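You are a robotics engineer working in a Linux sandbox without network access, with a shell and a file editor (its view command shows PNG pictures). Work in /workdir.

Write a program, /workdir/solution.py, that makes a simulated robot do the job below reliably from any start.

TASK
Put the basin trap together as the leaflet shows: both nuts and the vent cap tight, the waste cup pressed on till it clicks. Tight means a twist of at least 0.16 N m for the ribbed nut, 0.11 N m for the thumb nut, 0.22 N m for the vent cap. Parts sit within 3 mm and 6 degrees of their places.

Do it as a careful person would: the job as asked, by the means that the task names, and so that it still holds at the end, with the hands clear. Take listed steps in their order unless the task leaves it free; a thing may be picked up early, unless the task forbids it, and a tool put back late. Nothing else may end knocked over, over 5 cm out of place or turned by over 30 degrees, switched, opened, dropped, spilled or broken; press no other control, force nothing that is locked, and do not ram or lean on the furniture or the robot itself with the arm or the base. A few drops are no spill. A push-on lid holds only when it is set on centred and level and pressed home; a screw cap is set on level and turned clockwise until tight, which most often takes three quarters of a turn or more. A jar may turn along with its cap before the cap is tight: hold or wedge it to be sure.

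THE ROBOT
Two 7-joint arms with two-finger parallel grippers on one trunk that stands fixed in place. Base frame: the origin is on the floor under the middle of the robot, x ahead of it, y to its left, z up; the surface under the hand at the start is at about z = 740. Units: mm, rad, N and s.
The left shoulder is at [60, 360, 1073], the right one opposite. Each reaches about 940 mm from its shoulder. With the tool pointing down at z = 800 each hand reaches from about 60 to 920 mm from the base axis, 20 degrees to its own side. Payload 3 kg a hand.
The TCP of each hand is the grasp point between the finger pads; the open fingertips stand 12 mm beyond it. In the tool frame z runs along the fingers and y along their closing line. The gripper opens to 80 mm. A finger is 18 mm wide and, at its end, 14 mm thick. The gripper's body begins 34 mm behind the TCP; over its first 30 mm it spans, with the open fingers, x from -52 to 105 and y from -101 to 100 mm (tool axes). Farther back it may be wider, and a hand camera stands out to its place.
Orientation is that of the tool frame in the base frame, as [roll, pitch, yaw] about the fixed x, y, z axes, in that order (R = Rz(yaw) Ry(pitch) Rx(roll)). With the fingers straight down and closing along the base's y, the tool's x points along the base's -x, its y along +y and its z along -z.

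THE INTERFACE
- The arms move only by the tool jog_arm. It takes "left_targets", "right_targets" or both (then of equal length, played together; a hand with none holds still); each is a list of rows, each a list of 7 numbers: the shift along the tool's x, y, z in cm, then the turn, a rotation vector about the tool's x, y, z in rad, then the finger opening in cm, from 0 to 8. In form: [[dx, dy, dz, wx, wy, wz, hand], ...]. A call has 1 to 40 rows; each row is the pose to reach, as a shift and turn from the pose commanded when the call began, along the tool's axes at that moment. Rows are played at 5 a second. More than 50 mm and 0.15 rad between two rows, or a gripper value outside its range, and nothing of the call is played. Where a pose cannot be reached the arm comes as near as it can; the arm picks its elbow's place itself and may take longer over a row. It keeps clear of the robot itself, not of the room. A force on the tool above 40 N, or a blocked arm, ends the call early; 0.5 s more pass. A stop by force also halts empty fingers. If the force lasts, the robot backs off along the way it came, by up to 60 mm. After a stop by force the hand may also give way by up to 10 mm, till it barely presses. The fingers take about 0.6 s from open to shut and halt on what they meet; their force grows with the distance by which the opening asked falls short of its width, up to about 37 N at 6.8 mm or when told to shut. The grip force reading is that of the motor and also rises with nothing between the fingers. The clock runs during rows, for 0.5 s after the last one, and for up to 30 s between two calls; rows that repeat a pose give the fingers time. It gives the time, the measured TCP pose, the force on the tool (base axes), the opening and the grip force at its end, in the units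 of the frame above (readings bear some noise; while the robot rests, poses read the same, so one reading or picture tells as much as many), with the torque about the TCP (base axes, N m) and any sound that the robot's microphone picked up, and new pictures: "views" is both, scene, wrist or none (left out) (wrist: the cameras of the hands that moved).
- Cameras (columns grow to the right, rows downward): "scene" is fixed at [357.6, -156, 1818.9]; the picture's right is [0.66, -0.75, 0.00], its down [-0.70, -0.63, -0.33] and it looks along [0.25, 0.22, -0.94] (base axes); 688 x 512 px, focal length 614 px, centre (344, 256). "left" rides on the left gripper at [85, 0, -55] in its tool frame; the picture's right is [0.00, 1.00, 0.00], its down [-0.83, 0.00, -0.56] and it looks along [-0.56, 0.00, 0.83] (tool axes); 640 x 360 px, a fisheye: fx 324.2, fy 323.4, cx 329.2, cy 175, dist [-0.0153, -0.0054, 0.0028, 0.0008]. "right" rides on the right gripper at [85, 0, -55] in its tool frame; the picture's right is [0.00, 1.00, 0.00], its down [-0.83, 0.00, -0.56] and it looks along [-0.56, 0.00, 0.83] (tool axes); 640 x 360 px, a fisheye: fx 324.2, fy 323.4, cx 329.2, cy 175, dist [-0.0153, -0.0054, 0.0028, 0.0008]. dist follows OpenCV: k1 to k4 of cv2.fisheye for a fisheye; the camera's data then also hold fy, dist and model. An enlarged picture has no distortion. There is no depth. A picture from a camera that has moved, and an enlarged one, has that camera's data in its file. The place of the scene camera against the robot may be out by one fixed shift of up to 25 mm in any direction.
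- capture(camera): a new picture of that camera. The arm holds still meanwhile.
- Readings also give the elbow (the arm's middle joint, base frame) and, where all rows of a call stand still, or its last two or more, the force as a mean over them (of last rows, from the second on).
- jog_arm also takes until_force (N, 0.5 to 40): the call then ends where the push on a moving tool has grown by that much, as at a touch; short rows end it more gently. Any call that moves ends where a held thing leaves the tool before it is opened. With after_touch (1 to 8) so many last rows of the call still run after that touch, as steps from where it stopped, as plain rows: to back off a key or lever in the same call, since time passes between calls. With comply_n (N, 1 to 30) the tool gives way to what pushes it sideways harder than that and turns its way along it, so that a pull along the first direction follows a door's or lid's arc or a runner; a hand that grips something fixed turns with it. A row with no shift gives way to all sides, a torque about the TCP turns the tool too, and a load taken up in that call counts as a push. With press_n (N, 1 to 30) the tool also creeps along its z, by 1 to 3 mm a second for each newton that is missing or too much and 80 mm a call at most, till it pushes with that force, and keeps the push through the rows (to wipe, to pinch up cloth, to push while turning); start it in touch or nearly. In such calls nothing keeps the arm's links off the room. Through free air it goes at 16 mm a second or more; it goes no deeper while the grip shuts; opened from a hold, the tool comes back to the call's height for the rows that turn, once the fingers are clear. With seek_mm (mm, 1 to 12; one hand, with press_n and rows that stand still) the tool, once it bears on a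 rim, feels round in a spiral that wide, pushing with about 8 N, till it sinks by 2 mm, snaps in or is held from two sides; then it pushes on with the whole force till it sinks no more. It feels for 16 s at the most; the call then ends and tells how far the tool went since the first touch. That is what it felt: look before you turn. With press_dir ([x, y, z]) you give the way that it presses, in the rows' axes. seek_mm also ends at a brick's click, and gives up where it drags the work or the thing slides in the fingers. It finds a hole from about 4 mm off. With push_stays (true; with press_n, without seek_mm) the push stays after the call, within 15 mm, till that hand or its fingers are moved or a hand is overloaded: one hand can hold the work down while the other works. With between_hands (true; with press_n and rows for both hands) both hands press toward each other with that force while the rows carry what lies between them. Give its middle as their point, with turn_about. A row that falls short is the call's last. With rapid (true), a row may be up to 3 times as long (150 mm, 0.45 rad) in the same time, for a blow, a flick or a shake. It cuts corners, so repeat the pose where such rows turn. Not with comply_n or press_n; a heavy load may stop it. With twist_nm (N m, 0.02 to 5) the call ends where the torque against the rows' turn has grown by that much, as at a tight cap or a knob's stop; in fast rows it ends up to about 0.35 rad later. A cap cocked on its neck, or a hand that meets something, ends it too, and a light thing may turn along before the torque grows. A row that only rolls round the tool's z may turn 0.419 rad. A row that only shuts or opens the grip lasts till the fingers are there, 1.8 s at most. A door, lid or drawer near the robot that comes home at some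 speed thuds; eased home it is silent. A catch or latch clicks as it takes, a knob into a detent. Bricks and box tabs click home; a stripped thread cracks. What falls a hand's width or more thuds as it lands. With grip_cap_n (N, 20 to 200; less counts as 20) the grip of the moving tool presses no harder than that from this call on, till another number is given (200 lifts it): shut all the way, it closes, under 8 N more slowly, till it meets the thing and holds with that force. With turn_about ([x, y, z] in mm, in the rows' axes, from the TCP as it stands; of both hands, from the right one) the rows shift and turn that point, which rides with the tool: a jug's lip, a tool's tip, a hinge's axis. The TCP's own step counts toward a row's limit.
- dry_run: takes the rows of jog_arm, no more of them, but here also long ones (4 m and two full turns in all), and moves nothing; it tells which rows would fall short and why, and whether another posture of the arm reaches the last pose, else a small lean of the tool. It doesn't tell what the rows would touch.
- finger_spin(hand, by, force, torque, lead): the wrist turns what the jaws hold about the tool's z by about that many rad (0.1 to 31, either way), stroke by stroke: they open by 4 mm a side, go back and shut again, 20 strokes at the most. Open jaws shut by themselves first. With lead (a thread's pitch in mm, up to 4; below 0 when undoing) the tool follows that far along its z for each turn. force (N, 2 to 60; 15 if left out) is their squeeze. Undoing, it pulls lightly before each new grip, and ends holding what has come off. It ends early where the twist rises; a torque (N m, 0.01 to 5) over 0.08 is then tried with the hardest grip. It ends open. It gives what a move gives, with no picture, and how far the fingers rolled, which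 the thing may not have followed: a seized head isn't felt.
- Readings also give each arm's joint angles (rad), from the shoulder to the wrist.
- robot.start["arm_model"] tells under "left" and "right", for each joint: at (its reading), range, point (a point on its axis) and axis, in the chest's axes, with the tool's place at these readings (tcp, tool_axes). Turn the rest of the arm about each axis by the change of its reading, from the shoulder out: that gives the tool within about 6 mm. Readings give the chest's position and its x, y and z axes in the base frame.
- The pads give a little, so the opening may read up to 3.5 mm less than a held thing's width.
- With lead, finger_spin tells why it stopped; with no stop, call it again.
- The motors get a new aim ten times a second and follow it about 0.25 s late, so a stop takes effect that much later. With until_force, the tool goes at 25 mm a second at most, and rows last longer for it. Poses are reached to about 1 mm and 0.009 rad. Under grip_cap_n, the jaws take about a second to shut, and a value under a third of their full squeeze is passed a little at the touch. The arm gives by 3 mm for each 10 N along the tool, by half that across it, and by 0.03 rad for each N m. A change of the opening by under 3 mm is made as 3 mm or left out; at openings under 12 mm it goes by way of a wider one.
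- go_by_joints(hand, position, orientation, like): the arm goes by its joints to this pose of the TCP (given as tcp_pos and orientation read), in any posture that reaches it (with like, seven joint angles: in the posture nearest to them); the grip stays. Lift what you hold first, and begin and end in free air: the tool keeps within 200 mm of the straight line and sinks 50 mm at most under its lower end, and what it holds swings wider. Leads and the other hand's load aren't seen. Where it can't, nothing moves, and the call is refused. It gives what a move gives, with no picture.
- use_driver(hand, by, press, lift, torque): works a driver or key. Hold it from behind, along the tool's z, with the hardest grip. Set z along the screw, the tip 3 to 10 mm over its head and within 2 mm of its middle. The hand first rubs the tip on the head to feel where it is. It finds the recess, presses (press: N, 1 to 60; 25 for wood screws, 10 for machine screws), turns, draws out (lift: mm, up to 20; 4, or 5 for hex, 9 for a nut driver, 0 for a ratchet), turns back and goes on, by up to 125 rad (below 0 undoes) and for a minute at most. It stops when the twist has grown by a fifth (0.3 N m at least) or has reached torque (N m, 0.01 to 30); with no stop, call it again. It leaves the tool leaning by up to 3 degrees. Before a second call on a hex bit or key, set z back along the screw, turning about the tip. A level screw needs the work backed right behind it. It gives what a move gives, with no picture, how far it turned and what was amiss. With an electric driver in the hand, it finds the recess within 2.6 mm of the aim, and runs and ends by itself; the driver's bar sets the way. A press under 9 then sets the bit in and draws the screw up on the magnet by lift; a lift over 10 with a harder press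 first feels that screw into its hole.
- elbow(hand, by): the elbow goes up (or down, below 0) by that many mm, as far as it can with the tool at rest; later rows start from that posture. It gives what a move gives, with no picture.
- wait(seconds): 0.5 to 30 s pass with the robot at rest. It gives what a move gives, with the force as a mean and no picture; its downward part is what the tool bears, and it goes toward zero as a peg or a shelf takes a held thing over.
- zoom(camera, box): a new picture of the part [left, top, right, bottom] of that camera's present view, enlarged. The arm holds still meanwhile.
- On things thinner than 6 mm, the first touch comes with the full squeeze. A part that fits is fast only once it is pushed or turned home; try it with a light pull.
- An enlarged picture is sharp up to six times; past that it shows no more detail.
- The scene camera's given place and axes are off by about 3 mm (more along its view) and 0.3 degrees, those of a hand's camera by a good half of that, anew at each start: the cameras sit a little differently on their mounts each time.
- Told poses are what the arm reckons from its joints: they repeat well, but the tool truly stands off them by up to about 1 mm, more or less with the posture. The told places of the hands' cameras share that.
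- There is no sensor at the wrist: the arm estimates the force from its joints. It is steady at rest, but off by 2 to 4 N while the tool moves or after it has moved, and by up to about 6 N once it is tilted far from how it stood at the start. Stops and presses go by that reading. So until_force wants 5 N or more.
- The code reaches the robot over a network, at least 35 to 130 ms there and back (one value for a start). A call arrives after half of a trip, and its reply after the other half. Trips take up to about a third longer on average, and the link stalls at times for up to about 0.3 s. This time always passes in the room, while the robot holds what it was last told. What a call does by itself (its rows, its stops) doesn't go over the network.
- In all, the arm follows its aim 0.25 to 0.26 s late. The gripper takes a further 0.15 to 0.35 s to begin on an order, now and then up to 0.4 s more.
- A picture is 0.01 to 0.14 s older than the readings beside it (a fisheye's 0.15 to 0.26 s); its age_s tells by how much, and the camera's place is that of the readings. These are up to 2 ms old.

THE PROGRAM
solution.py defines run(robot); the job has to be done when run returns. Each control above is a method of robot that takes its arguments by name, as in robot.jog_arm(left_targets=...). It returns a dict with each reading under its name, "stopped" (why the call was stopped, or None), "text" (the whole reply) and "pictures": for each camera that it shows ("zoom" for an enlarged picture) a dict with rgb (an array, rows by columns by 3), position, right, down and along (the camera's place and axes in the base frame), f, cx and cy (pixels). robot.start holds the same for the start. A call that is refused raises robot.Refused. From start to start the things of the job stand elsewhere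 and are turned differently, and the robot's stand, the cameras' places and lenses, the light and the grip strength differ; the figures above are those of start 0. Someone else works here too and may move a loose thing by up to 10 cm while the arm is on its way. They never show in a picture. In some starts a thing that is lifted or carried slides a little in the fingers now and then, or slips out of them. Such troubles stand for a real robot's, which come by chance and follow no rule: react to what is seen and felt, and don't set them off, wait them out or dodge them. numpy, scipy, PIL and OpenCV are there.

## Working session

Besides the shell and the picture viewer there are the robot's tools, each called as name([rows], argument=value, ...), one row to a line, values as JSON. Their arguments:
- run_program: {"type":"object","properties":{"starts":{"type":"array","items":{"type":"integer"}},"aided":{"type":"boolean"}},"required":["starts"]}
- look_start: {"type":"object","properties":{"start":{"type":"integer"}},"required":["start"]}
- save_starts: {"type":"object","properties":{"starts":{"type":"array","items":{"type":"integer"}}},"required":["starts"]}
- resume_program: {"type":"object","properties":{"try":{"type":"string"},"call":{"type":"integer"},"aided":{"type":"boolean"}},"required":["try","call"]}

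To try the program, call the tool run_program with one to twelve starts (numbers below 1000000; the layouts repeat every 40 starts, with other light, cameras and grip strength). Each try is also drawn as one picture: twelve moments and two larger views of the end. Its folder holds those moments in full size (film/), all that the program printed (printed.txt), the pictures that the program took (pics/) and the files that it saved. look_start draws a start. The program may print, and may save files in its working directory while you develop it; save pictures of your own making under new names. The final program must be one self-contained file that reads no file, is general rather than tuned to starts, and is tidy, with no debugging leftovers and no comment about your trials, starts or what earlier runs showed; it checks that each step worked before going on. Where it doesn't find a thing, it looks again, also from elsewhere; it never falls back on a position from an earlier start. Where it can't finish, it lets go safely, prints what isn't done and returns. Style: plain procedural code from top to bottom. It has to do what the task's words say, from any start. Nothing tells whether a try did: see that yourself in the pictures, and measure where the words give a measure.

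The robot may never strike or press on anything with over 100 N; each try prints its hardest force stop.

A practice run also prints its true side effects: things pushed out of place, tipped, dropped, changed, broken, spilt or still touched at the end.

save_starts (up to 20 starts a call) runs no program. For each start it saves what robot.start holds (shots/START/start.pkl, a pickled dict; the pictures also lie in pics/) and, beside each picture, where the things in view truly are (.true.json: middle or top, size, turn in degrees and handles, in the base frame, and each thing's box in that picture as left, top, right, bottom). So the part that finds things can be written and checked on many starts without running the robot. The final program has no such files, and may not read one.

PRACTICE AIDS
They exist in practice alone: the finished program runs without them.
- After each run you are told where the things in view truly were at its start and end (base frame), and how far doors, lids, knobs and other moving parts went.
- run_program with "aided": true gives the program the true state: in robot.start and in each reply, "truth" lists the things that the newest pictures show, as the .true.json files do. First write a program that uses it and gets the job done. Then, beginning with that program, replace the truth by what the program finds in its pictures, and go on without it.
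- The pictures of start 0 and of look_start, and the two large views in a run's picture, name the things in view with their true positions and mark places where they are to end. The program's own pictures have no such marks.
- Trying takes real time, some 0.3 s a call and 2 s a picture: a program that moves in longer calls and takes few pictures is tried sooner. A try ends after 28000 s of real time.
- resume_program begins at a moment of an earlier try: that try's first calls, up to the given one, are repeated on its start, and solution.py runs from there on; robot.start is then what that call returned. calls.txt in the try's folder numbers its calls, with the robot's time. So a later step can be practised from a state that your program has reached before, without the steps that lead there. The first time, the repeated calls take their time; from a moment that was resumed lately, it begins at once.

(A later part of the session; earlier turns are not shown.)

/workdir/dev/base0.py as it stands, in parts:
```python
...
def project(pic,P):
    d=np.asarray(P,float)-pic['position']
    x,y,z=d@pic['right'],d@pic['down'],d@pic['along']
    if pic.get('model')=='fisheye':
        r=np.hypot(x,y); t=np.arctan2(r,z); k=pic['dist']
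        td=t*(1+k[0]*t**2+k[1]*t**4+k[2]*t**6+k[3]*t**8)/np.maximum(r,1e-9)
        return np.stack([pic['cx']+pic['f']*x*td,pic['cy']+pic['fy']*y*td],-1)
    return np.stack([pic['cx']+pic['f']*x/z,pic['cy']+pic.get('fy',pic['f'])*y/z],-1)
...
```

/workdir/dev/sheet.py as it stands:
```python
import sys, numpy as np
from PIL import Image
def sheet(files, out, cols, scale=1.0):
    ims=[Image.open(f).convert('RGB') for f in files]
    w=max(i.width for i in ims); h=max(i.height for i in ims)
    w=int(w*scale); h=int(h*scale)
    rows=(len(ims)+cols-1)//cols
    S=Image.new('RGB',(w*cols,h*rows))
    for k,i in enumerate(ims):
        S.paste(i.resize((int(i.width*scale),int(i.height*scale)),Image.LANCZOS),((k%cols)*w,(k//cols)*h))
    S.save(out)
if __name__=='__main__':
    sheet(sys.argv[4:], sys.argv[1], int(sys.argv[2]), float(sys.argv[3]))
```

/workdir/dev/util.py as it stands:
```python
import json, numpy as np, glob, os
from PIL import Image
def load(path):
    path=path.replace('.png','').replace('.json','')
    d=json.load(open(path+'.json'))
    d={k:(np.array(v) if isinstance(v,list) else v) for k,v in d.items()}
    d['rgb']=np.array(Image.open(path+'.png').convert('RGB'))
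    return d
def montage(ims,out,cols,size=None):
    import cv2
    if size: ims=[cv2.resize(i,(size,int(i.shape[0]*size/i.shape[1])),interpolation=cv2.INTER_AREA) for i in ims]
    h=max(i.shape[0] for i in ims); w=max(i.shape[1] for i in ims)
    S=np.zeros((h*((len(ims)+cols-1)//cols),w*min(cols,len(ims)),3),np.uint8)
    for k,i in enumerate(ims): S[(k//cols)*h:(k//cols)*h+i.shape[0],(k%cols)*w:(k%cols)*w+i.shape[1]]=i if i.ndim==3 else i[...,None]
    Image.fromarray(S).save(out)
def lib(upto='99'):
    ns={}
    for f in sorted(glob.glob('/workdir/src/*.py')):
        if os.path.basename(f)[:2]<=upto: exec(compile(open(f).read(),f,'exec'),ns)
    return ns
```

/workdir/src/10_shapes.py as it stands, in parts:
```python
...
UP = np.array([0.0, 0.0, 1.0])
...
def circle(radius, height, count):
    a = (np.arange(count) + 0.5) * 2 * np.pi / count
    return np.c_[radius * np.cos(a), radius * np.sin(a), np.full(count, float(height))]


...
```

run_program(starts=[10,11,12,13,14,15,16,17,18,19], aided=true)

```text
start 10: the program ran to its end; ended at 21 s after 16 calls; force stops 0; side effects: none; picture: runs/022_start10/film.png
truly, at the start (base frame, mm): inlet pipe middle [359.0, -2.0, 782.0], turned 177.0 degrees; blue washer middle [719.0, 105.0, 761.0], turned -72.0 degrees; red ring middle [647.0, 334.0, 759.0], turned -72.0 degrees; valve seat middle [360.0, -114.0, 752.0], turned -13.0 degrees; valve float middle [484.0, -260.0, 756.0], turned -81.0 degrees; black gasket middle [696.0, 180.0, 760.0], turned -72.0 degrees; strainer middle [670.0, 261.0, 762.0], turned -72.0 degrees; drain cover middle [556.0, -442.0, 751.0], turned -78.0 degrees; ribbed nut middle [501.0, 116.0, 753.0], turned 141.0 degrees; vent cap middle [548.0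, -230.0, 761.0], turned 136.0 degrees; waste cup middle [553.0, 372.0, 774.0], turned -177.0 degrees; thumb nut middle [416.0, -85.0, 746.0], turned 78.0 degrees; ribbed board middle [684.0, 218.0, 748.0], turned -72.0 degrees; leaflet middle [778.0, -165.0, 873.0], turned -94.0 degrees
truly, at the end (base frame, mm): inlet pipe middle [359.0, -2.0, 782.0], turned 177.0 degrees; blue washer middle [719.0, 105.0, 761.0], turned -72.0 degrees; red ring middle [647.0, 334.0, 759.0], turned -72.0 degrees; valve seat middle [360.0, -114.0, 752.0], turned -13.0 degrees; valve float middle [484.0, -260.0, 756.0], turned -81.0 degrees; black gasket middle [696.0, 180.0, 760.0], turned -72.0 degrees; strainer middle [670.0, 261.0, 762.0], turned -72.0 degrees; drain cover middle [556.0, -442.0, 751.0], turned -78.0 degrees; ribbed nut middle [501.0, 116.0, 753.0], turned 141.0 degrees; vent cap middle [548.0, -230.0, 761.0], turned 136.0 degrees; waste cup middle [553.0, 372.0, 774.0], turned -177.0 degrees; thumb nut middle [416.0, -85.0, 746.0], turned 78.0 degrees

start 11: the program ran to its end; ended at 21 s after 16 calls; force stops 0; side effects: none; picture: runs/022_start11/film.png
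truly, at the start (base frame, mm): inlet pipe middle [477.0, 97.0, 782.0], turned 162.0 degrees; blue washer middle [642.0, 287.0, 761.0], turned -81.0 degrees; red ring middle [606.0, 524.0, 759.0], turned -81.0 degrees; valve seat middle [586.0, -154.0, 752.0], turned -58.0 degrees; valve float middle [475.0, -352.0, 756.0], turned -26.0 degrees; black gasket middle [630.0, 364.0, 760.0], turned -81.0 degrees; strainer middle [617.0, 448.0, 762.0], turned -81.0 degrees; drain cover middle [420.0, -106.0, 751.0], turned -7.0 degrees; ribbed nut middle [817.0, 461.0, 753.0], turned 84.0 degrees; vent cap middle [538.0, -76.0, 761.0], turned -173.0 degrees; waste cup middle [469.0, 467.0, 774.0], turned -5.0 degrees; thumb nut middle [526.0, -230.0, 746.0], turned 77.0 degrees; ribbed board middle [624.0, 404.0, 748.0], turned -81.0 degrees; leaflet middle [837.0, -59.0, 873.0], turned -92.0 degrees
truly, at the end (base frame, mm): inlet pipe middle [477.0, 97.0, 782.0], turned 162.0 degrees; blue washer middle [642.0, 287.0, 761.0], turned -81.0 degrees; red ring middle [606.0, 524.0, 759.0], turned -81.0 degrees; valve seat middle [586.0, -154.0, 752.0], turned -58.0 degrees; valve float middle [475.0, -352.0, 756.0], turned -26.0 degrees; black gasket middle [630.0, 364.0, 760.0], turned -81.0 degrees; strainer middle [617.0, 448.0, 762.0], turned -81.0 degrees; drain cover middle [420.0, -106.0, 751.0], turned -7.0 degrees; ribbed nut middle [817.0, 461.0, 753.0], turned 84.0 degrees; vent cap middle [538.0, -76.0, 761.0], turned -173.0 degrees; waste cup middle [469.0, 467.0, 774.0], turned -5.0 degrees; thumb nut middle [526.0, -230.0, 746.0], turned 77.0 degrees; ribbed board middle [624.0, 404.0, 748.0], turned -81.0 degrees

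start 12: the program ran to its end; ended at 21 s after 16 calls; force stops 0; side effects: none; picture: runs/022_start12/film.png
truly, at the start (base frame, mm): inlet pipe middle [521.0, -25.0, 782.0], turned 121.0 degrees; blue washer middle [653.0, 140.0, 761.0], turned -86.0 degrees; red ring middle [637.0, 379.0, 759.0], turned -86.0 degrees; valve seat middle [449.0, -80.0, 752.0], turned -162.0 degrees; valve float middle [729.0, -263.0, 756.0], turned -144.0 degrees; black gasket middle [648.0, 218.0, 760.0], turned -86.0 degrees; strainer middle [642.0, 302.0, 762.0], turned -86.0 degrees; drain cover middle [581.0, -210.0, 751.0], turned 99.0 degrees; ribbed nut middle [759.0, 428.0, 753.0], turned 140.0 degrees; vent cap middle [524.0, -392.0, 761.0], turned 100.0 degrees; waste cup middle [473.0, 148.0, 774.0], turned 28.0 degrees; thumb nut middle [731.0, -116.0, 746.0], turned 66.0 degrees; ribbed board middle [645.0, 257.0, 748.0], turned -86.0 degrees; leaflet middle [918.0, -189.0, 873.0], turned -91.0 degrees
truly, at the end (base frame, mm): inlet pipe middle [521.0, -25.0, 782.0], turned 121.0 degrees; blue washer middle [653.0, 140.0, 761.0], turned -86.0 degrees; red ring middle [637.0, 379.0, 759.0], turned -86.0 degrees; valve seat middle [449.0, -80.0, 752.0], turned -162.0 degrees; valve float middle [729.0, -263.0, 756.0], turned -144.0 degrees; black gasket middle [648.0, 218.0, 760.0], turned -86.0 degrees; strainer middle [642.0, 302.0, 762.0], turned -86.0 degrees; drain cover middle [581.0, -210.0, 751.0], turned 99.0 degrees; ribbed nut middle [759.0, 428.0, 753.0], turned 140.0 degrees; vent cap middle [524.0, -392.0, 761.0], turned 100.0 degrees; waste cup middle [473.0, 148.0, 774.0], turned 28.0 degrees; thumb nut middle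 [731.0, -116.0, 746.0], turned 66.0 degrees

start 13: the program ran to its end; ended at 22 s after 16 calls; force stops 0; side effects: none; picture: runs/022_start13/film.png
truly, at the start (base frame, mm): inlet pipe middle [586.0, 279.0, 782.0], turned 83.0 degrees; blue washer middle [812.0, 137.0, 761.0], turned -65.0 degrees; red ring middle [712.0, 356.0, 759.0], turned -65.0 degrees; valve seat middle [589.0, -119.0, 752.0], turned -178.0 degrees; valve float middle [599.0, -440.0, 756.0], turned -163.0 degrees; black gasket middle [779.0, 208.0, 760.0], turned -65.0 degrees; strainer middle [744.0, 286.0, 762.0], turned -65.0 degrees; drain cover middle [661.0, -335.0, 751.0], turned 113.0 degrees; ribbed nut middle [608.0, 8.0, 753.0], turned -63.0 degrees; vent cap middle [792.0, -250.0, 761.0], turned -106.0 degrees; waste cup middle [606.0, 417.0, 774.0], turned -147.0 degrees; thumb nut middle [698.0, -183.0, 746.0], turned -144.0 degrees; ribbed board middle [763.0, 245.0, 748.0], turned -65.0 degrees
truly, at the end (base frame, mm): inlet pipe middle [586.0, 279.0, 782.0], turned 83.0 degrees; red ring middle [712.0, 356.0, 759.0], turned -65.0 degrees; valve seat middle [589.0, -119.0, 752.0], turned -178.0 degrees; valve float middle [599.0, -440.0, 756.0], turned -163.0 degrees; black gasket middle [779.0, 208.0, 760.0], turned -65.0 degrees; strainer middle [744.0, 286.0, 762.0], turned -65.0 degrees; drain cover middle [661.0, -335.0, 751.0], turned 113.0 degrees; ribbed nut middle [608.0, 8.0, 753.0], turned -63.0 degrees; vent cap middle [792.0, -250.0, 761.0], turned -106.0 degrees; waste cup middle [606.0, 417.0, 774.0], turned -147.0 degrees; thumb nut middle [698.0, -183.0, 746.0], turned -144.0 degrees

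start 14: the program ran to its end; ended at 22 s after 16 calls; force stops 0; side effects: none; picture: runs/022_start14/film.png
truly, at the start (base frame, mm): inlet pipe middle [783.0, 16.0, 782.0], turned -119.0 degrees; blue washer middle [622.0, 153.0, 761.0], turned -91.0 degrees; red ring middle [625.0, 393.0, 759.0], turned -91.0 degrees; valve seat middle [682.0, -226.0, 752.0], turned -90.0 degrees; valve float middle [594.0, -218.0, 756.0], turned 57.0 degrees; black gasket middle [623.0, 231.0, 760.0], turned -91.0 degrees; strainer middle [624.0, 316.0, 762.0], turned -91.0 degrees; drain cover middle [524.0, -252.0, 751.0], turned -128.0 degrees; ribbed nut middle [512.0, 49.0, 753.0], turned -116.0 degrees; vent cap middle [756.0, -110.0, 761.0], turned -157.0 degrees; waste cup middle [496.0, 187.0, 774.0], turned 40.0 degrees; thumb nut middle [511.0, -136.0, 746.0], turned 25.0 degrees; ribbed board middle [623.0, 271.0, 748.0], turned -91.0 degrees
truly, at the end (base frame, mm): inlet pipe middle [783.0, 16.0, 782.0], turned -119.0 degrees; blue washer middle [622.0, 153.0, 761.0], turned -91.0 degrees; red ring middle [625.0, 393.0, 759.0], turned -91.0 degrees; valve seat middle [682.0, -226.0, 752.0], turned -90.0 degrees; valve float middle [594.0, -218.0, 756.0], turned 57.0 degrees; black gasket middle [623.0, 231.0, 760.0], turned -91.0 degrees; strainer middle [624.0, 316.0, 762.0], turned -91.0 degrees; drain cover middle [524.0, -252.0, 751.0], turned -128.0 degrees; ribbed nut middle [512.0, 49.0, 753.0], turned -116.0 degrees; vent cap middle [756.0, -110.0, 761.0], turned -157.0 degrees; waste cup middle [496.0, 187.0, 774.0], turned 40.0 degrees; thumb nut middle [511.0, -136.0, 746.0], turned 25.0 degrees; ribbed board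 middle [623.0, 271.0, 748.0], turned -91.0 degrees

start 15: the program ran to its end; ended at 22 s after 16 calls; force stops 0; side effects: none; picture: runs/022_start15/film.png
truly, at the start (base frame, mm): inlet pipe middle [536.0, 406.0, 782.0], turned 146.0 degrees; blue washer middle [758.0, 216.0, 761.0], turned -110.0 degrees; red ring middle [841.0, 441.0, 759.0], turned -110.0 degrees; valve seat middle [738.0, -76.0, 752.0], turned -27.0 degrees; valve float middle [601.0, 7.0, 756.0], turned -18.0 degrees; black gasket middle [785.0, 289.0, 760.0], turned -110.0 degrees; strainer middle [814.0, 369.0, 762.0], turned -110.0 degrees; drain cover middle [590.0, -300.0, 751.0], turned -15.0 degrees; ribbed nut middle [561.0, 231.0, 753.0], turned 27.0 degrees; vent cap middle [506.0, 45.0, 761.0], turned 55.0 degrees; waste cup middle [672.0, 366.0, 774.0], turned -91.0 degrees; thumb nut middle [609.0, -103.0, 746.0], turned 124.0 degrees
truly, at the end (base frame, mm): inlet pipe middle [536.0, 406.0, 782.0], turned 146.0 degrees; blue washer middle [758.0, 216.0, 761.0], turned -110.0 degrees; red ring middle [841.0, 441.0, 759.0], turned -110.0 degrees; valve seat middle [738.0, -76.0, 752.0], turned -27.0 degrees; valve float middle [601.0, 7.0, 756.0], turned -18.0 degrees; black gasket middle [785.0, 289.0, 760.0], turned -110.0 degrees; strainer middle [814.0, 369.0, 762.0], turned -110.0 degrees; drain cover middle [590.0, -300.0, 751.0], turned -15.0 degrees; ribbed nut middle [561.0, 231.0, 753.0], turned 27.0 degrees; vent cap middle [506.0, 45.0, 761.0], turned 55.0 degrees; waste cup middle [672.0, 366.0, 774.0], turned -91.0 degrees; thumb nut middle [609.0, -103.0, 746.0], turned 124.0 degrees

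start 16: the program ran to its end; ended at 21 s after 16 calls; force stops 0; side effects: none; picture: runs/022_start16/film.png
truly, at the start (base frame, mm): inlet pipe middle [453.0, 185.0, 782.0], turned 116.0 degrees; blue washer middle [693.0, 236.0, 761.0], turned -70.0 degrees; red ring middle [609.0, 461.0, 759.0], turned -70.0 degrees; valve seat middle [398.0, -8.0, 752.0], turned 66.0 degrees; valve float middle [681.0, 121.0, 756.0], turned -127.0 degrees; black gasket middle [666.0, 309.0, 760.0], turned -70.0 degrees; strainer middle [636.0, 389.0, 762.0], turned -70.0 degrees; drain cover middle [694.0, -82.0, 751.0], turned 46.0 degrees; ribbed nut middle [646.0, 575.0, 753.0], turned 126.0 degrees; vent cap middle [415.0, -231.0, 761.0], turned -137.0 degrees; waste cup middle [474.0, 59.0, 774.0], turned -175.0 degrees; thumb nut middle [474.0, 282.0, 746.0], turned -155.0 degrees; ribbed board middle [652.0, 347.0, 748.0], turned -70.0 degrees; leaflet middle [928.0, 51.0, 873.0], turned -86.0 degrees
truly, at the end (base frame, mm): inlet pipe middle [453.0, 185.0, 782.0], turned 116.0 degrees; blue washer middle [693.0, 236.0, 761.0], turned -70.0 degrees; red ring middle [609.0, 461.0, 759.0], turned -70.0 degrees; valve seat middle [398.0, -8.0, 752.0], turned 66.0 degrees; valve float middle [681.0, 121.0, 756.0], turned -127.0 degrees; black gasket middle [666.0, 309.0, 760.0], turned -70.0 degrees; strainer middle [636.0, 389.0, 762.0], turned -70.0 degrees; drain cover middle [694.0, -82.0, 751.0], turned 46.0 degrees; ribbed nut middle [646.0, 575.0, 753.0], turned 126.0 degrees; vent cap middle [415.0, -231.0, 761.0], turned -137.0 degrees; waste cup middle [474.0, 59.0, 774.0], turned -175.0 degrees; thumb nut middle [474.0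, 282.0, 746.0], turned -155.0 degrees; ribbed board middle [652.0, 347.0, 748.0], turned -70.0 degrees

start 17: the program ran to its end; ended at 20 s after 16 calls; force stops 0; side effects: none; picture: runs/022_start17/film.png
truly, at the start (base frame, mm): inlet pipe middle [410.0, 467.0, 782.0], turned 15.0 degrees; blue washer middle [750.0, 165.0, 761.0], turned -88.0 degrees; red ring middle [742.0, 404.0, 759.0], turned -88.0 degrees; valve seat middle [662.0, -302.0, 752.0], turned -114.0 degrees; valve float middle [415.0, 73.0, 756.0], turned -162.0 degrees; black gasket middle [747.0, 242.0, 760.0], turned -88.0 degrees; strainer middle [744.0, 327.0, 762.0], turned -88.0 degrees; drain cover middle [495.0, -287.0, 751.0], turned -97.0 degrees; ribbed nut middle [453.0, 258.0, 753.0], turned 11.0 degrees; vent cap middle [419.0, -397.0, 761.0], turned 156.0 degrees; waste cup middle [596.0, 223.0, 774.0], turned 79.0 degrees; thumb nut middle [625.0, -226.0, 746.0], turned 91.0 degrees; ribbed board middle [746.0, 282.0, 748.0], turned -88.0 degrees
truly, at the end (base frame, mm): inlet pipe middle [410.0, 467.0, 782.0], turned 15.0 degrees; blue washer middle [750.0, 165.0, 761.0], turned -88.0 degrees; red ring middle [742.0, 404.0, 759.0], turned -88.0 degrees; valve seat middle [662.0, -302.0, 752.0], turned -114.0 degrees; valve float middle [415.0, 73.0, 756.0], turned -162.0 degrees; black gasket middle [747.0, 242.0, 760.0], turned -88.0 degrees; strainer middle [744.0, 327.0, 762.0], turned -88.0 degrees; drain cover middle [495.0, -287.0, 751.0], turned -97.0 degrees; ribbed nut middle [453.0, 258.0, 753.0], turned 11.0 degrees; vent cap middle [419.0, -397.0, 761.0], turned 156.0 degrees; waste cup middle [596.0, 223.0, 774.0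], turned 79.0 degrees; thumb nut middle [625.0, -226.0, 746.0], turned 91.0 degrees

start 18: the program ran to its end; ended at 22 s after 16 calls; force stops 0; side effects: none; picture: runs/022_start18/film.png
truly, at the start (base frame, mm): inlet pipe middle [671.0, 218.0, 782.0], turned 87.0 degrees; blue washer middle [799.0, 239.0, 761.0], turned -97.0 degrees; red ring middle [830.0, 477.0, 759.0], turned -97.0 degrees; valve seat middle [781.0, -330.0, 752.0], turned -177.0 degrees; valve float middle [815.0, -139.0, 756.0], turned 96.0 degrees; black gasket middle [809.0, 316.0, 760.0], turned -97.0 degrees; strainer middle [820.0, 400.0, 762.0], turned -97.0 degrees; drain cover middle [676.0, -15.0, 751.0], turned -148.0 degrees; ribbed nut middle [554.0, -3.0, 753.0], turned 164.0 degrees; vent cap middle [697.0, -207.0, 761.0], turned -58.0 degrees; waste cup middle [937.0, 240.0, 774.0], turned 176.0 degrees; thumb nut middle [621.0, 221.0, 746.0], turned 55.0 degrees; ribbed board middle [814.0, 356.0, 748.0], turned -97.0 degrees
truly, at the end (base frame, mm): inlet pipe middle [671.0, 218.0, 782.0], turned 87.0 degrees; blue washer middle [799.0, 239.0, 761.0], turned -97.0 degrees; red ring middle [830.0, 477.0, 759.0], turned -97.0 degrees; valve seat middle [781.0, -330.0, 752.0], turned -177.0 degrees; valve float middle [815.0, -139.0, 756.0], turned 96.0 degrees; black gasket middle [809.0, 316.0, 760.0], turned -97.0 degrees; strainer middle [820.0, 400.0, 762.0], turned -97.0 degrees; drain cover middle [676.0, -15.0, 751.0], turned -148.0 degrees; ribbed nut middle [554.0, -3.0, 753.0], turned 164.0 degrees; vent cap middle [697.0, -207.0, 761.0], turned -58.0 degrees; waste cup middle [937.0, 240.0, 774.0], turned 176.0 degrees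; thumb nut middle [621.0, 221.0, 746.0], turned 55.0 degrees

start 19: the program ran to its end; ended at 23 s after 16 calls; force stops 0; side effects: none; picture: runs/022_start19/film.png
truly, at the start (base frame, mm): inlet pipe middle [469.0, 356.0, 782.0], turned -16.0 degrees; blue washer middle [690.0, 320.0, 761.0], turned -89.0 degrees; red ring middle [683.0, 560.0, 759.0], turned -89.0 degrees; valve seat middle [494.0, 134.0, 752.0], turned 4.0 degrees; valve float middle [469.0, -187.0, 756.0], turned -13.0 degrees; black gasket middle [688.0, 398.0, 760.0], turned -89.0 degrees; strainer middle [685.0, 483.0, 762.0], turned -89.0 degrees; drain cover middle [514.0, -18.0, 751.0], turned -68.0 degrees; ribbed nut middle [581.0, 417.0, 753.0], turned -151.0 degrees; vent cap middle [573.0, -280.0, 761.0], turned -92.0 degrees; waste cup middle [547.0, 270.0, 774.0], turned -6.0 degrees; thumb nut middle [679.0, -98.0, 746.0], turned -67.0 degrees
truly, at the end (base frame, mm): inlet pipe middle [469.0, 356.0, 782.0], turned -16.0 degrees; blue washer middle [690.0, 320.0, 761.0], turned -89.0 degrees; red ring middle [683.0, 560.0, 759.0], turned -89.0 degrees; valve seat middle [494.0, 134.0, 752.0], turned 4.0 degrees; valve float middle [469.0, -187.0, 756.0], turned -13.0 degrees; black gasket middle [688.0, 398.0, 760.0], turned -89.0 degrees; strainer middle [685.0, 483.0, 762.0], turned -89.0 degrees; drain cover middle [514.0, -18.0, 751.0], turned -68.0 degrees; ribbed nut middle [581.0, 417.0, 753.0], turned -151.0 degrees; vent cap middle [573.0, -280.0, 761.0], turned -92.0 degrees; waste cup middle [547.0, 270.0, 774.0], turned -6.0 degrees; thumb nut middle [679.0, -98.0, 746.0], turned -67.0 degrees; ribbed board middle [687.0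, 438.0, 748.0], turned -89.0 degrees
```

```bash
cd /workdir && mkdir -p data && for i in $(seq 0 19); do cp runs/02[12]_start$i/survey.pkl data/survey_$i.pkl; done; ls data | wc -l; cat >> dev/util.py <<'EOF'
def survey(i):
    import pickle, cv2
    d=pickle.load(open('/workdir/data/survey_%d.pkl'%i,'rb'))
    for p in d['pics']: p['rgb']=cv2.imdecode(p['rgb'],1)
    return d
NAMES={'inlet pipe':'pipe','blue washer':'washer','red ring':'ring','valve seat':'seat','valve float':'float','black gasket':'gasket','strainer':'strainer','drain cover':'cover','ribbed nut':'nut','vent cap':'cap','waste cup':'cup','thumb nut':'thumb','ribbed board':'board','leaflet':'leaflet'}
EOF
python3 - <<'EOF'
import sys; sys.path.insert(0,'dev')
from util import *
d=survey(0); montage([p['rgb'] for p in d['pics']],'pics/s.png',2)
montage([survey(i)['pics'][0]['rgb'] for i in range(20)],'pics/s2.png',4,400)
print({k:v for k,v in d['pics'][0].items() if k!='rgb'})
EOF
```

```text
20
{'position': array([ 438.8,  168.8, 1190.2]), 'right': array([-7.0e-04,  1.0e+00,  3.2e-03]), 'down': array([ 9.694e-01, -1.000e-04,  2.454e-01]), 'along': array([ 0.2454,  0.0033, -0.9694]), 'f': 324.2, 'cx': 329.2, 'cy': 175.0, 'fy': 323.4, 'dist': array([-0.0153, -0.0054,  0.0028,  0.0008]), 'model': 'fisheye', 'age_s': 0.241, 'hand': 'left', 'at': array([ 500. ,  169.6, 1110. ]), 'axes': array([[-9.39713949e-01, -3.64109256e-04, -3.41961345e-01],
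       [-1.49664006e-03,  9.99994235e-01,  3.04802399e-03],
       [ 3.41958263e-01,  3.37606371e-03, -9.39709076e-01]])}
```

View /workdir/pics/s.png

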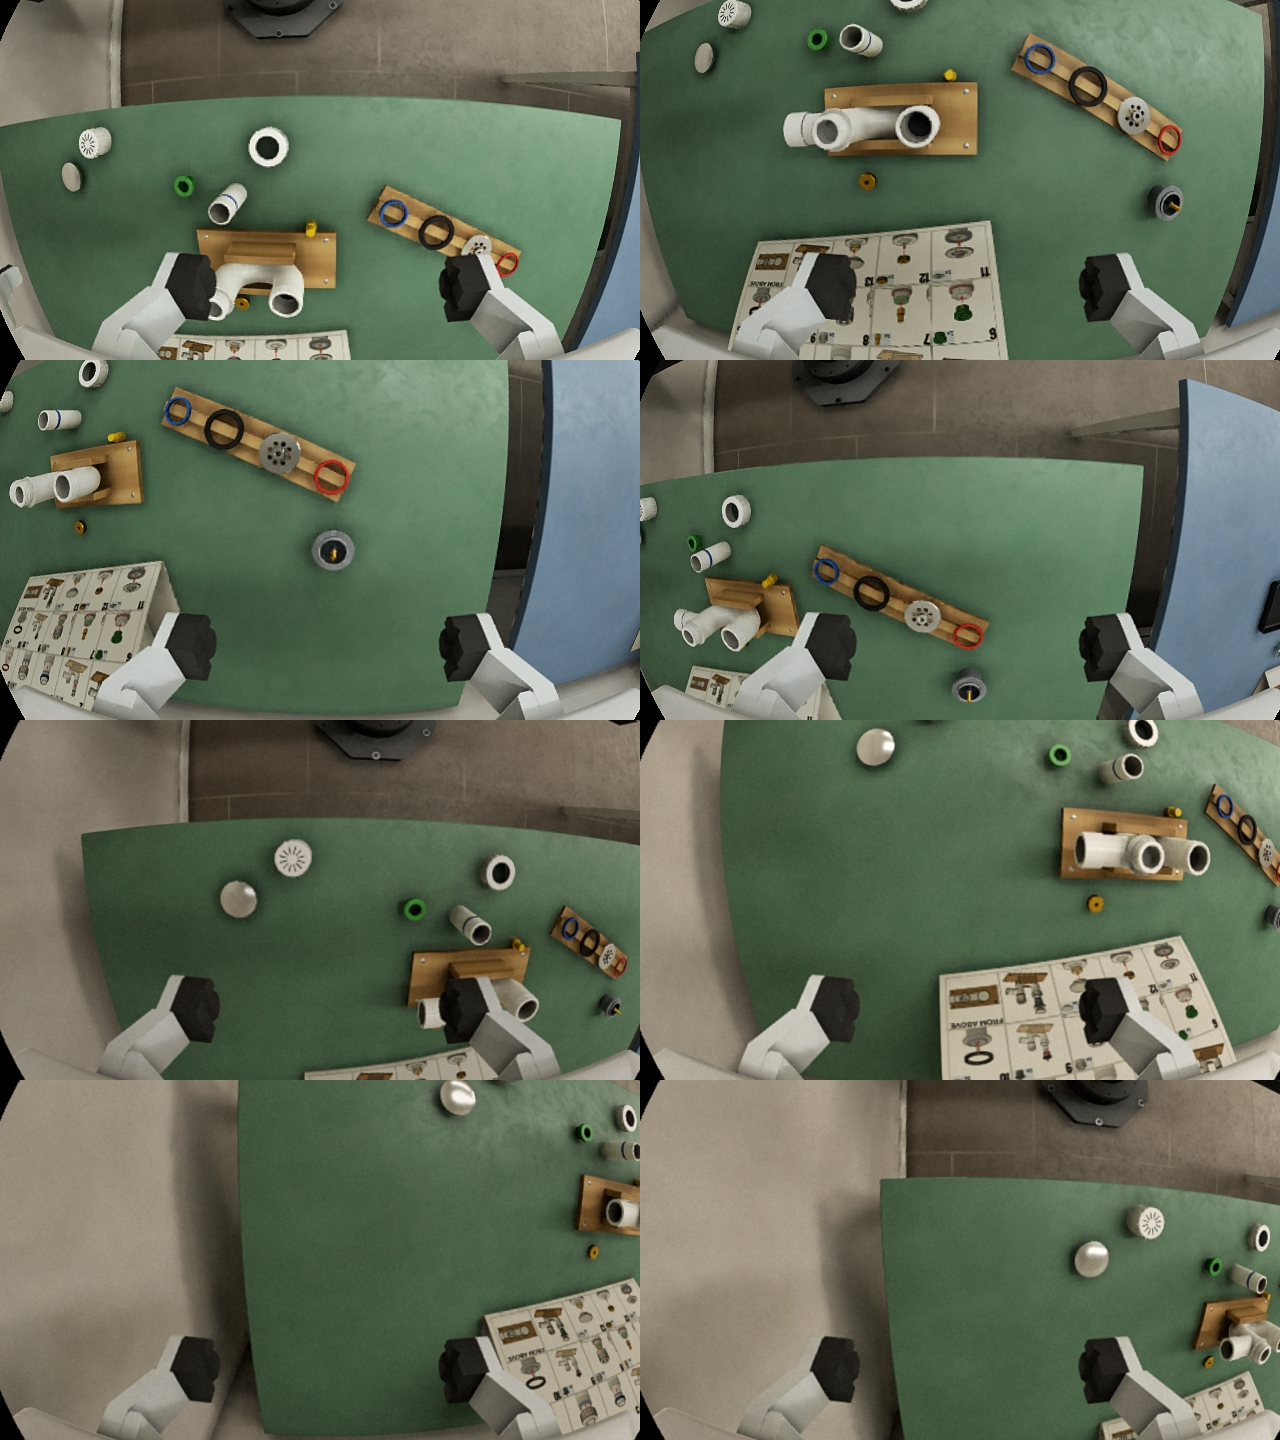

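View /workdir/pics/s2.png

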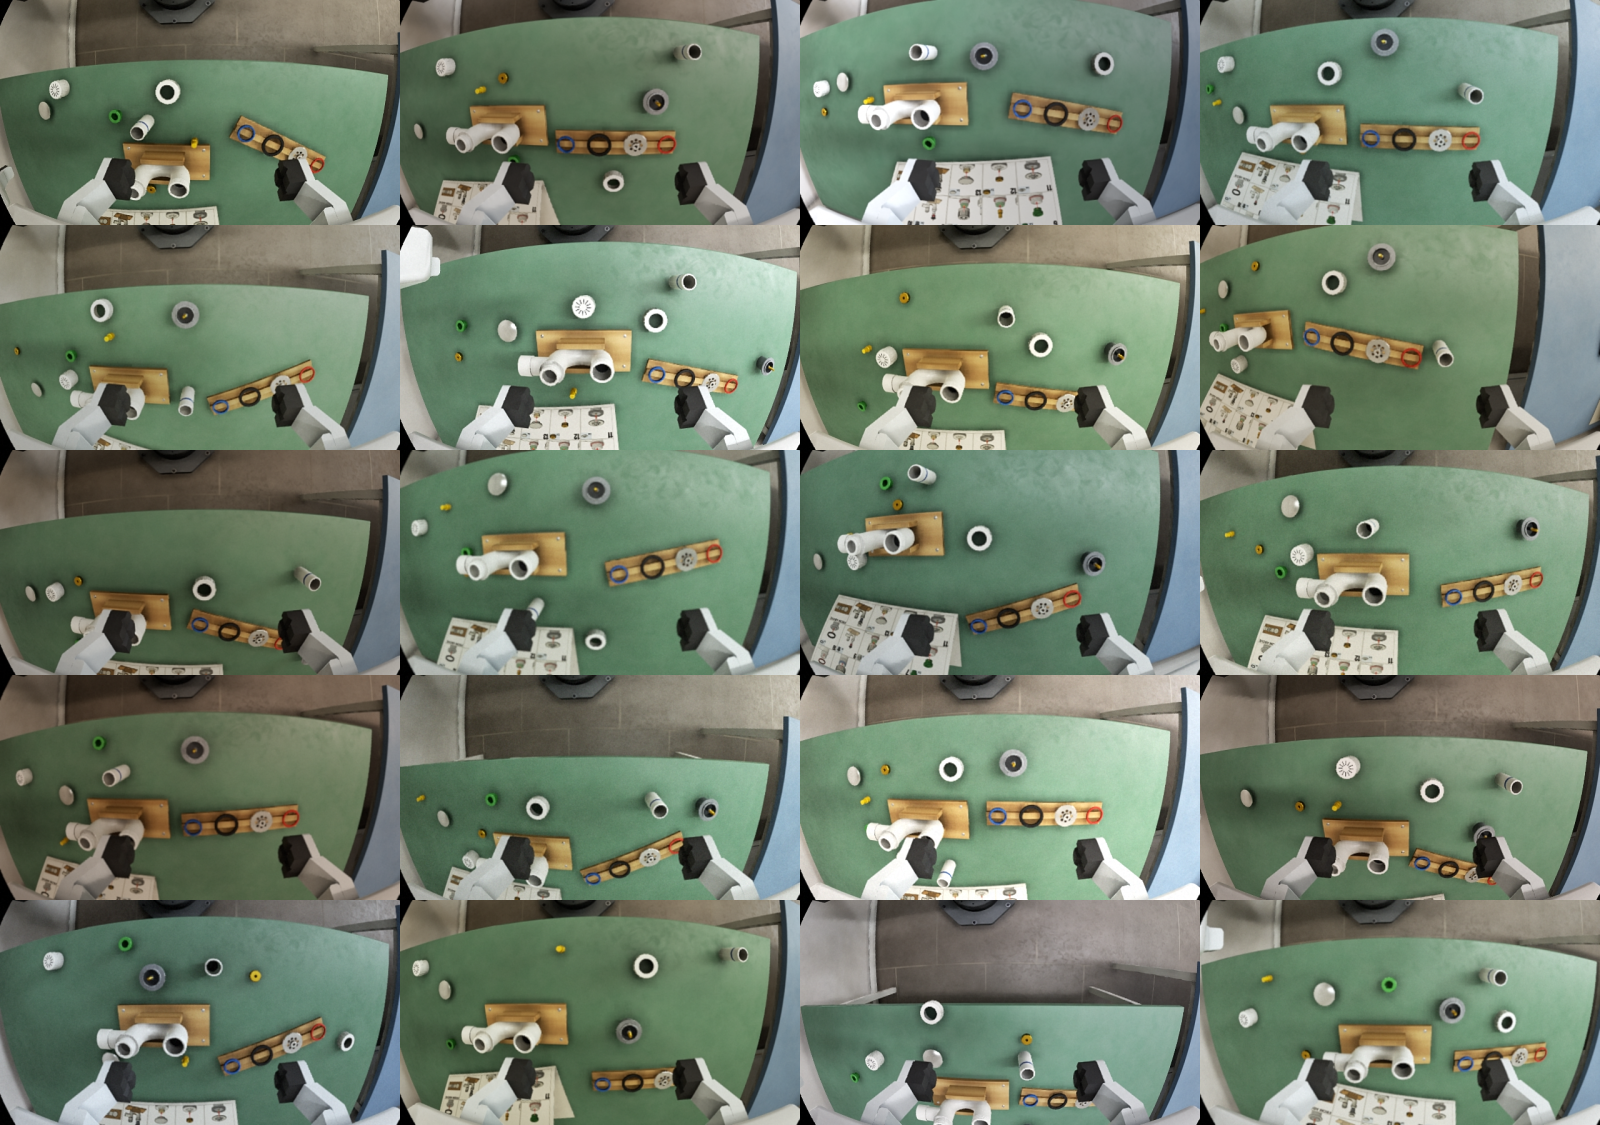

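```bash
cd /workdir && cat > dev/t_col.py <<'EOF'
import sys; sys.path.insert(0,'dev')
from util import *; import cv2
globals().update(lib('30'))
S={'pipe':(16,80),'washer':(18.6,8),'ring':(21,5),'seat':(12.5,23),'float':(0,20),'gasket':(24.6,6),'strainer':(22,3),'cover':(14,19.5),'nut':(21,25),'cap':(20,41),'cup':(24,39),'thumb':(8,12)}
out={k:[] for k in list(S)+['wood','table','cupin']}
for i in range(20):
    d=survey(i)
    for p in d['pics']:
        c=np.log(cv2.GaussianBlur(p['rgb'].astype(np.float32),(0,0),.6)+10)
        F=np.dstack([c[...,1]-c[...,0],c[...,1]-c[...,2],c[...,1]])
        g=(F[...,0]>.15)&(F[...,1]>0.03); ref=np.median(F[g],0); F=F-ref
        def samp(P):
            uv=project(p,P).round().astype(int); ok=(uv[:,0]>60)&(uv[:,0]<580)&(uv[:,1]>2)&(uv[:,1]<230)
            return F[uv[ok,1],uv[ok,0]]
        for t in d['truth'].values():
            n=NAMES[t['name']]; c0=np.array(t['centre'],float)
            if n in S:
                c0[2]=757 if n in('washer','ring','gasket','strainer') else 740
                out[n].append(samp(c0+circle(*S[n],12)))
                if n=='cup': out['cupin'].append(samp(c0+circle(12,42,12)))
                if n in('seat','cover','cap','thumb'): out['table'].append(samp(c0+circle(70,0,12)))
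            if n=='board':
                a=np.radians(t['yaw']); u=np.array([np.cos(a),np.sin(a),0]); v=np.cross(UP,u)
                out['wood'].append(samp(c0+np.array([u*s+v*w for s in(-130,-80,0,80,130) for w in(-22,22)])))
        if p is d['pics'][0]: print(i,np.round(ref,2),end='; ')
print()
for n,v in out.items():
    v=np.vstack(v); q=np.percentile(v,[5,25,50,75,95],axis=0).T
    print('%-9s'%n,' | '.join(' '.join('%5.2f'%x for x in r) for r in q))
EOF
python3 dev/t_col.py
```

```text
0 [0.27 0.26 4.86]; 1 [0.21 0.25 4.79]; 2 [0.25 0.16 4.93]; 3 [0.3  0.17 5.  ]; 4 [0.24 0.26 4.95]; 5 [0.26 0.19 5.08]; 6 [0.23 0.29 5.03]; 7 [0.21 0.29 4.89]; 8 [0.2  0.28 4.66]; 9 [0.29 0.23 4.93]; 10 [0.28 0.18 4.89]; 11 [0.25 0.24 5.  ]; 12 [0.17 0.31 4.6 ]; 13 [0.29 0.23 4.92]; 14 [0.23 0.21 5.18]; 15 [0.21 0.25 4.84]; 16 [0.29 0.15 4.78]; 17 [0.25 0.29 4.8 ]; 18 [0.26 0.14 4.99]; 19 [0.26 0.23 4.98]; 
pipe      -0.28 -0.25 -0.23 -0.20 -0.10 | -0.22 -0.18 -0.15 -0.12 -0.05 | -0.17  0.17  0.35  0.46  0.59
washer    -0.37 -0.19 -0.06  0.04  0.17 | -0.70 -0.63 -0.55 -0.40 -0.11 | -0.78 -0.51 -0.36 -0.20  0.04
ring      -1.30 -1.18 -1.02 -0.78 -0.39 | -0.05  0.05  0.11  0.16  0.25 | -0.86 -0.68 -0.52 -0.27  0.11
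seat       0.04  0.21  0.31  0.35  0.43 |  0.10  0.30  0.42  0.48  0.57 | -0.27  0.04  0.15  0.27  0.46
float     -0.51 -0.48 -0.42 -0.38 -0.33 |  0.71  1.29  1.52  1.80  2.08 | -0.40 -0.07  0.21  0.40  0.53
gasket    -0.48 -0.42 -0.36 -0.31 -0.24 | -0.15 -0.11 -0.05  0.05  0.18 | -1.44 -1.24 -1.08 -0.86 -0.44
strainer  -0.31 -0.29 -0.28 -0.27 -0.24 | -0.23 -0.17 -0.15 -0.13 -0.10 | -0.03  0.12  0.27  0.44  0.66
cover     -0.30 -0.28 -0.27 -0.26 -0.24 | -0.24 -0.17 -0.15 -0.14 -0.12 |  0.20  0.27  0.35  0.48  0.76
nut       -0.28 -0.27 -0.25 -0.24 -0.22 | -0.25 -0.22 -0.20 -0.18 -0.14 |  0.30  0.49  0.57  0.64  0.73
cap       -0.27 -0.26 -0.25 -0.24 -0.19 | -0.23 -0.21 -0.20 -0.17 -0.13 |  0.25  0.49  0.57  0.66  0.75
cup       -0.26 -0.24 -0.24 -0.23 -0.19 | -0.23 -0.22 -0.21 -0.20 -0.14 | -0.16  0.03  0.12  0.23  0.39
thumb     -0.55 -0.52 -0.47 -0.37 -0.25 |  0.21  0.75  0.97  1.16  1.31 | -0.28 -0.10  0.07  0.41  0.68
wood      -0.99 -0.51 -0.47 -0.43 -0.29 | -0.18  0.13  0.19  0.23  0.27 | -0.55 -0.11  0.05  0.18  0.31
table     -0.32 -0.06 -0.01  0.01  0.03 | -0.12 -0.04 -0.00  0.01  0.11 | -0.30 -0.09  0.03  0.14  0.35
cupin     -0.47 -0.27 -0.24 -0.22 -0.19 | -0.25 -0.22 -0.21 -0.17  0.63 | -1.95 -1.37 -1.02 -0.74 -0.16
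```

```bash
cd /workdir && cat > dev/t_ortho.py <<'EOF'
import sys; sys.path.insert(0,'dev')
from util import *; import cv2
globals().update(lib('30'))
d=survey(11); ims=[]
xs=np.arange(500,680,.5); ys=np.arange(-80,230,.5); Y,X=np.meshgrid(ys,xs)
for z in (752,790,800,810,830,850):
    acc=[]
    for k in (0,1,5):
        p=d['pics'][k]; uv=project(p,np.dstack([X,Y,X*0+z])).astype(np.float32); acc.append(cv2.remap(p['rgb'],uv,None,cv2.INTER_CUBIC))
    im=np.mean(acc,0).astype(np.uint8)
    for y in range(-60,230,20): cv2.line(im,(int((y+80)*2),0),(int((y+80)*2),8),(255,255,0),1); cv2.putText(im,str(y),(int((y+80)*2)-10,20),0,.35,(255,255,0))
    for x in range(520,680,20): cv2.line(im,(0,int((x-500)*2)),(8,int((x-500)*2)),(255,255,0),1); cv2.putText(im,str(x),(10,int((x-500)*2)+4),0,.35,(255,255,0))
    cv2.putText(im,'z=%d'%z,(500,350),0,.7,(0,255,255),2); ims.append(im)
montage(ims,'pics/s.png',2)
# side view on the plane x=589.5 from the near views
ims=[]; zs=np.arange(900,730,-.5); Y,Z=np.meshgrid(ys,zs)
for k,x in ((0,589.5),(4,589.5),(3,589.5),(7,589.5)):
    p=d['pics'][k]; uv=project(p,np.dstack([Y*0+x,Y,Z])).astype(np.float32); ims.append(cv2.remap(p['rgb'],uv,None,cv2.INTER_CUBIC))
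EOF
python3 dev/t_ortho.py; ls runs/020_start11/film runs/012_start11/pics | head -30; python3 dev/sheet.py pics/s2.png 2 1.0 start0/pics/000_scene.png shots/11/pics/000_scene.png
```

```text
runs/012_start11/pics:
121_zoom.json
121_zoom.png
123_left.json
123_left.png
124_right.json
124_right.png
125_scene.json
125_scene.png
130_zoom.json
130_zoom.png
132_zoom.json
132_zoom.png
135_zoom.json
135_zoom.png
139_zoom.json
139_zoom.png
145_zoom.json
145_zoom.png
152_zoom.json
152_zoom.png
158_zoom.json
158_zoom.png
164_zoom.json
164_zoom.png
167_zoom.json
167_zoom.png
169_zoom.json
169_zoom.png
173_zoom.json
```

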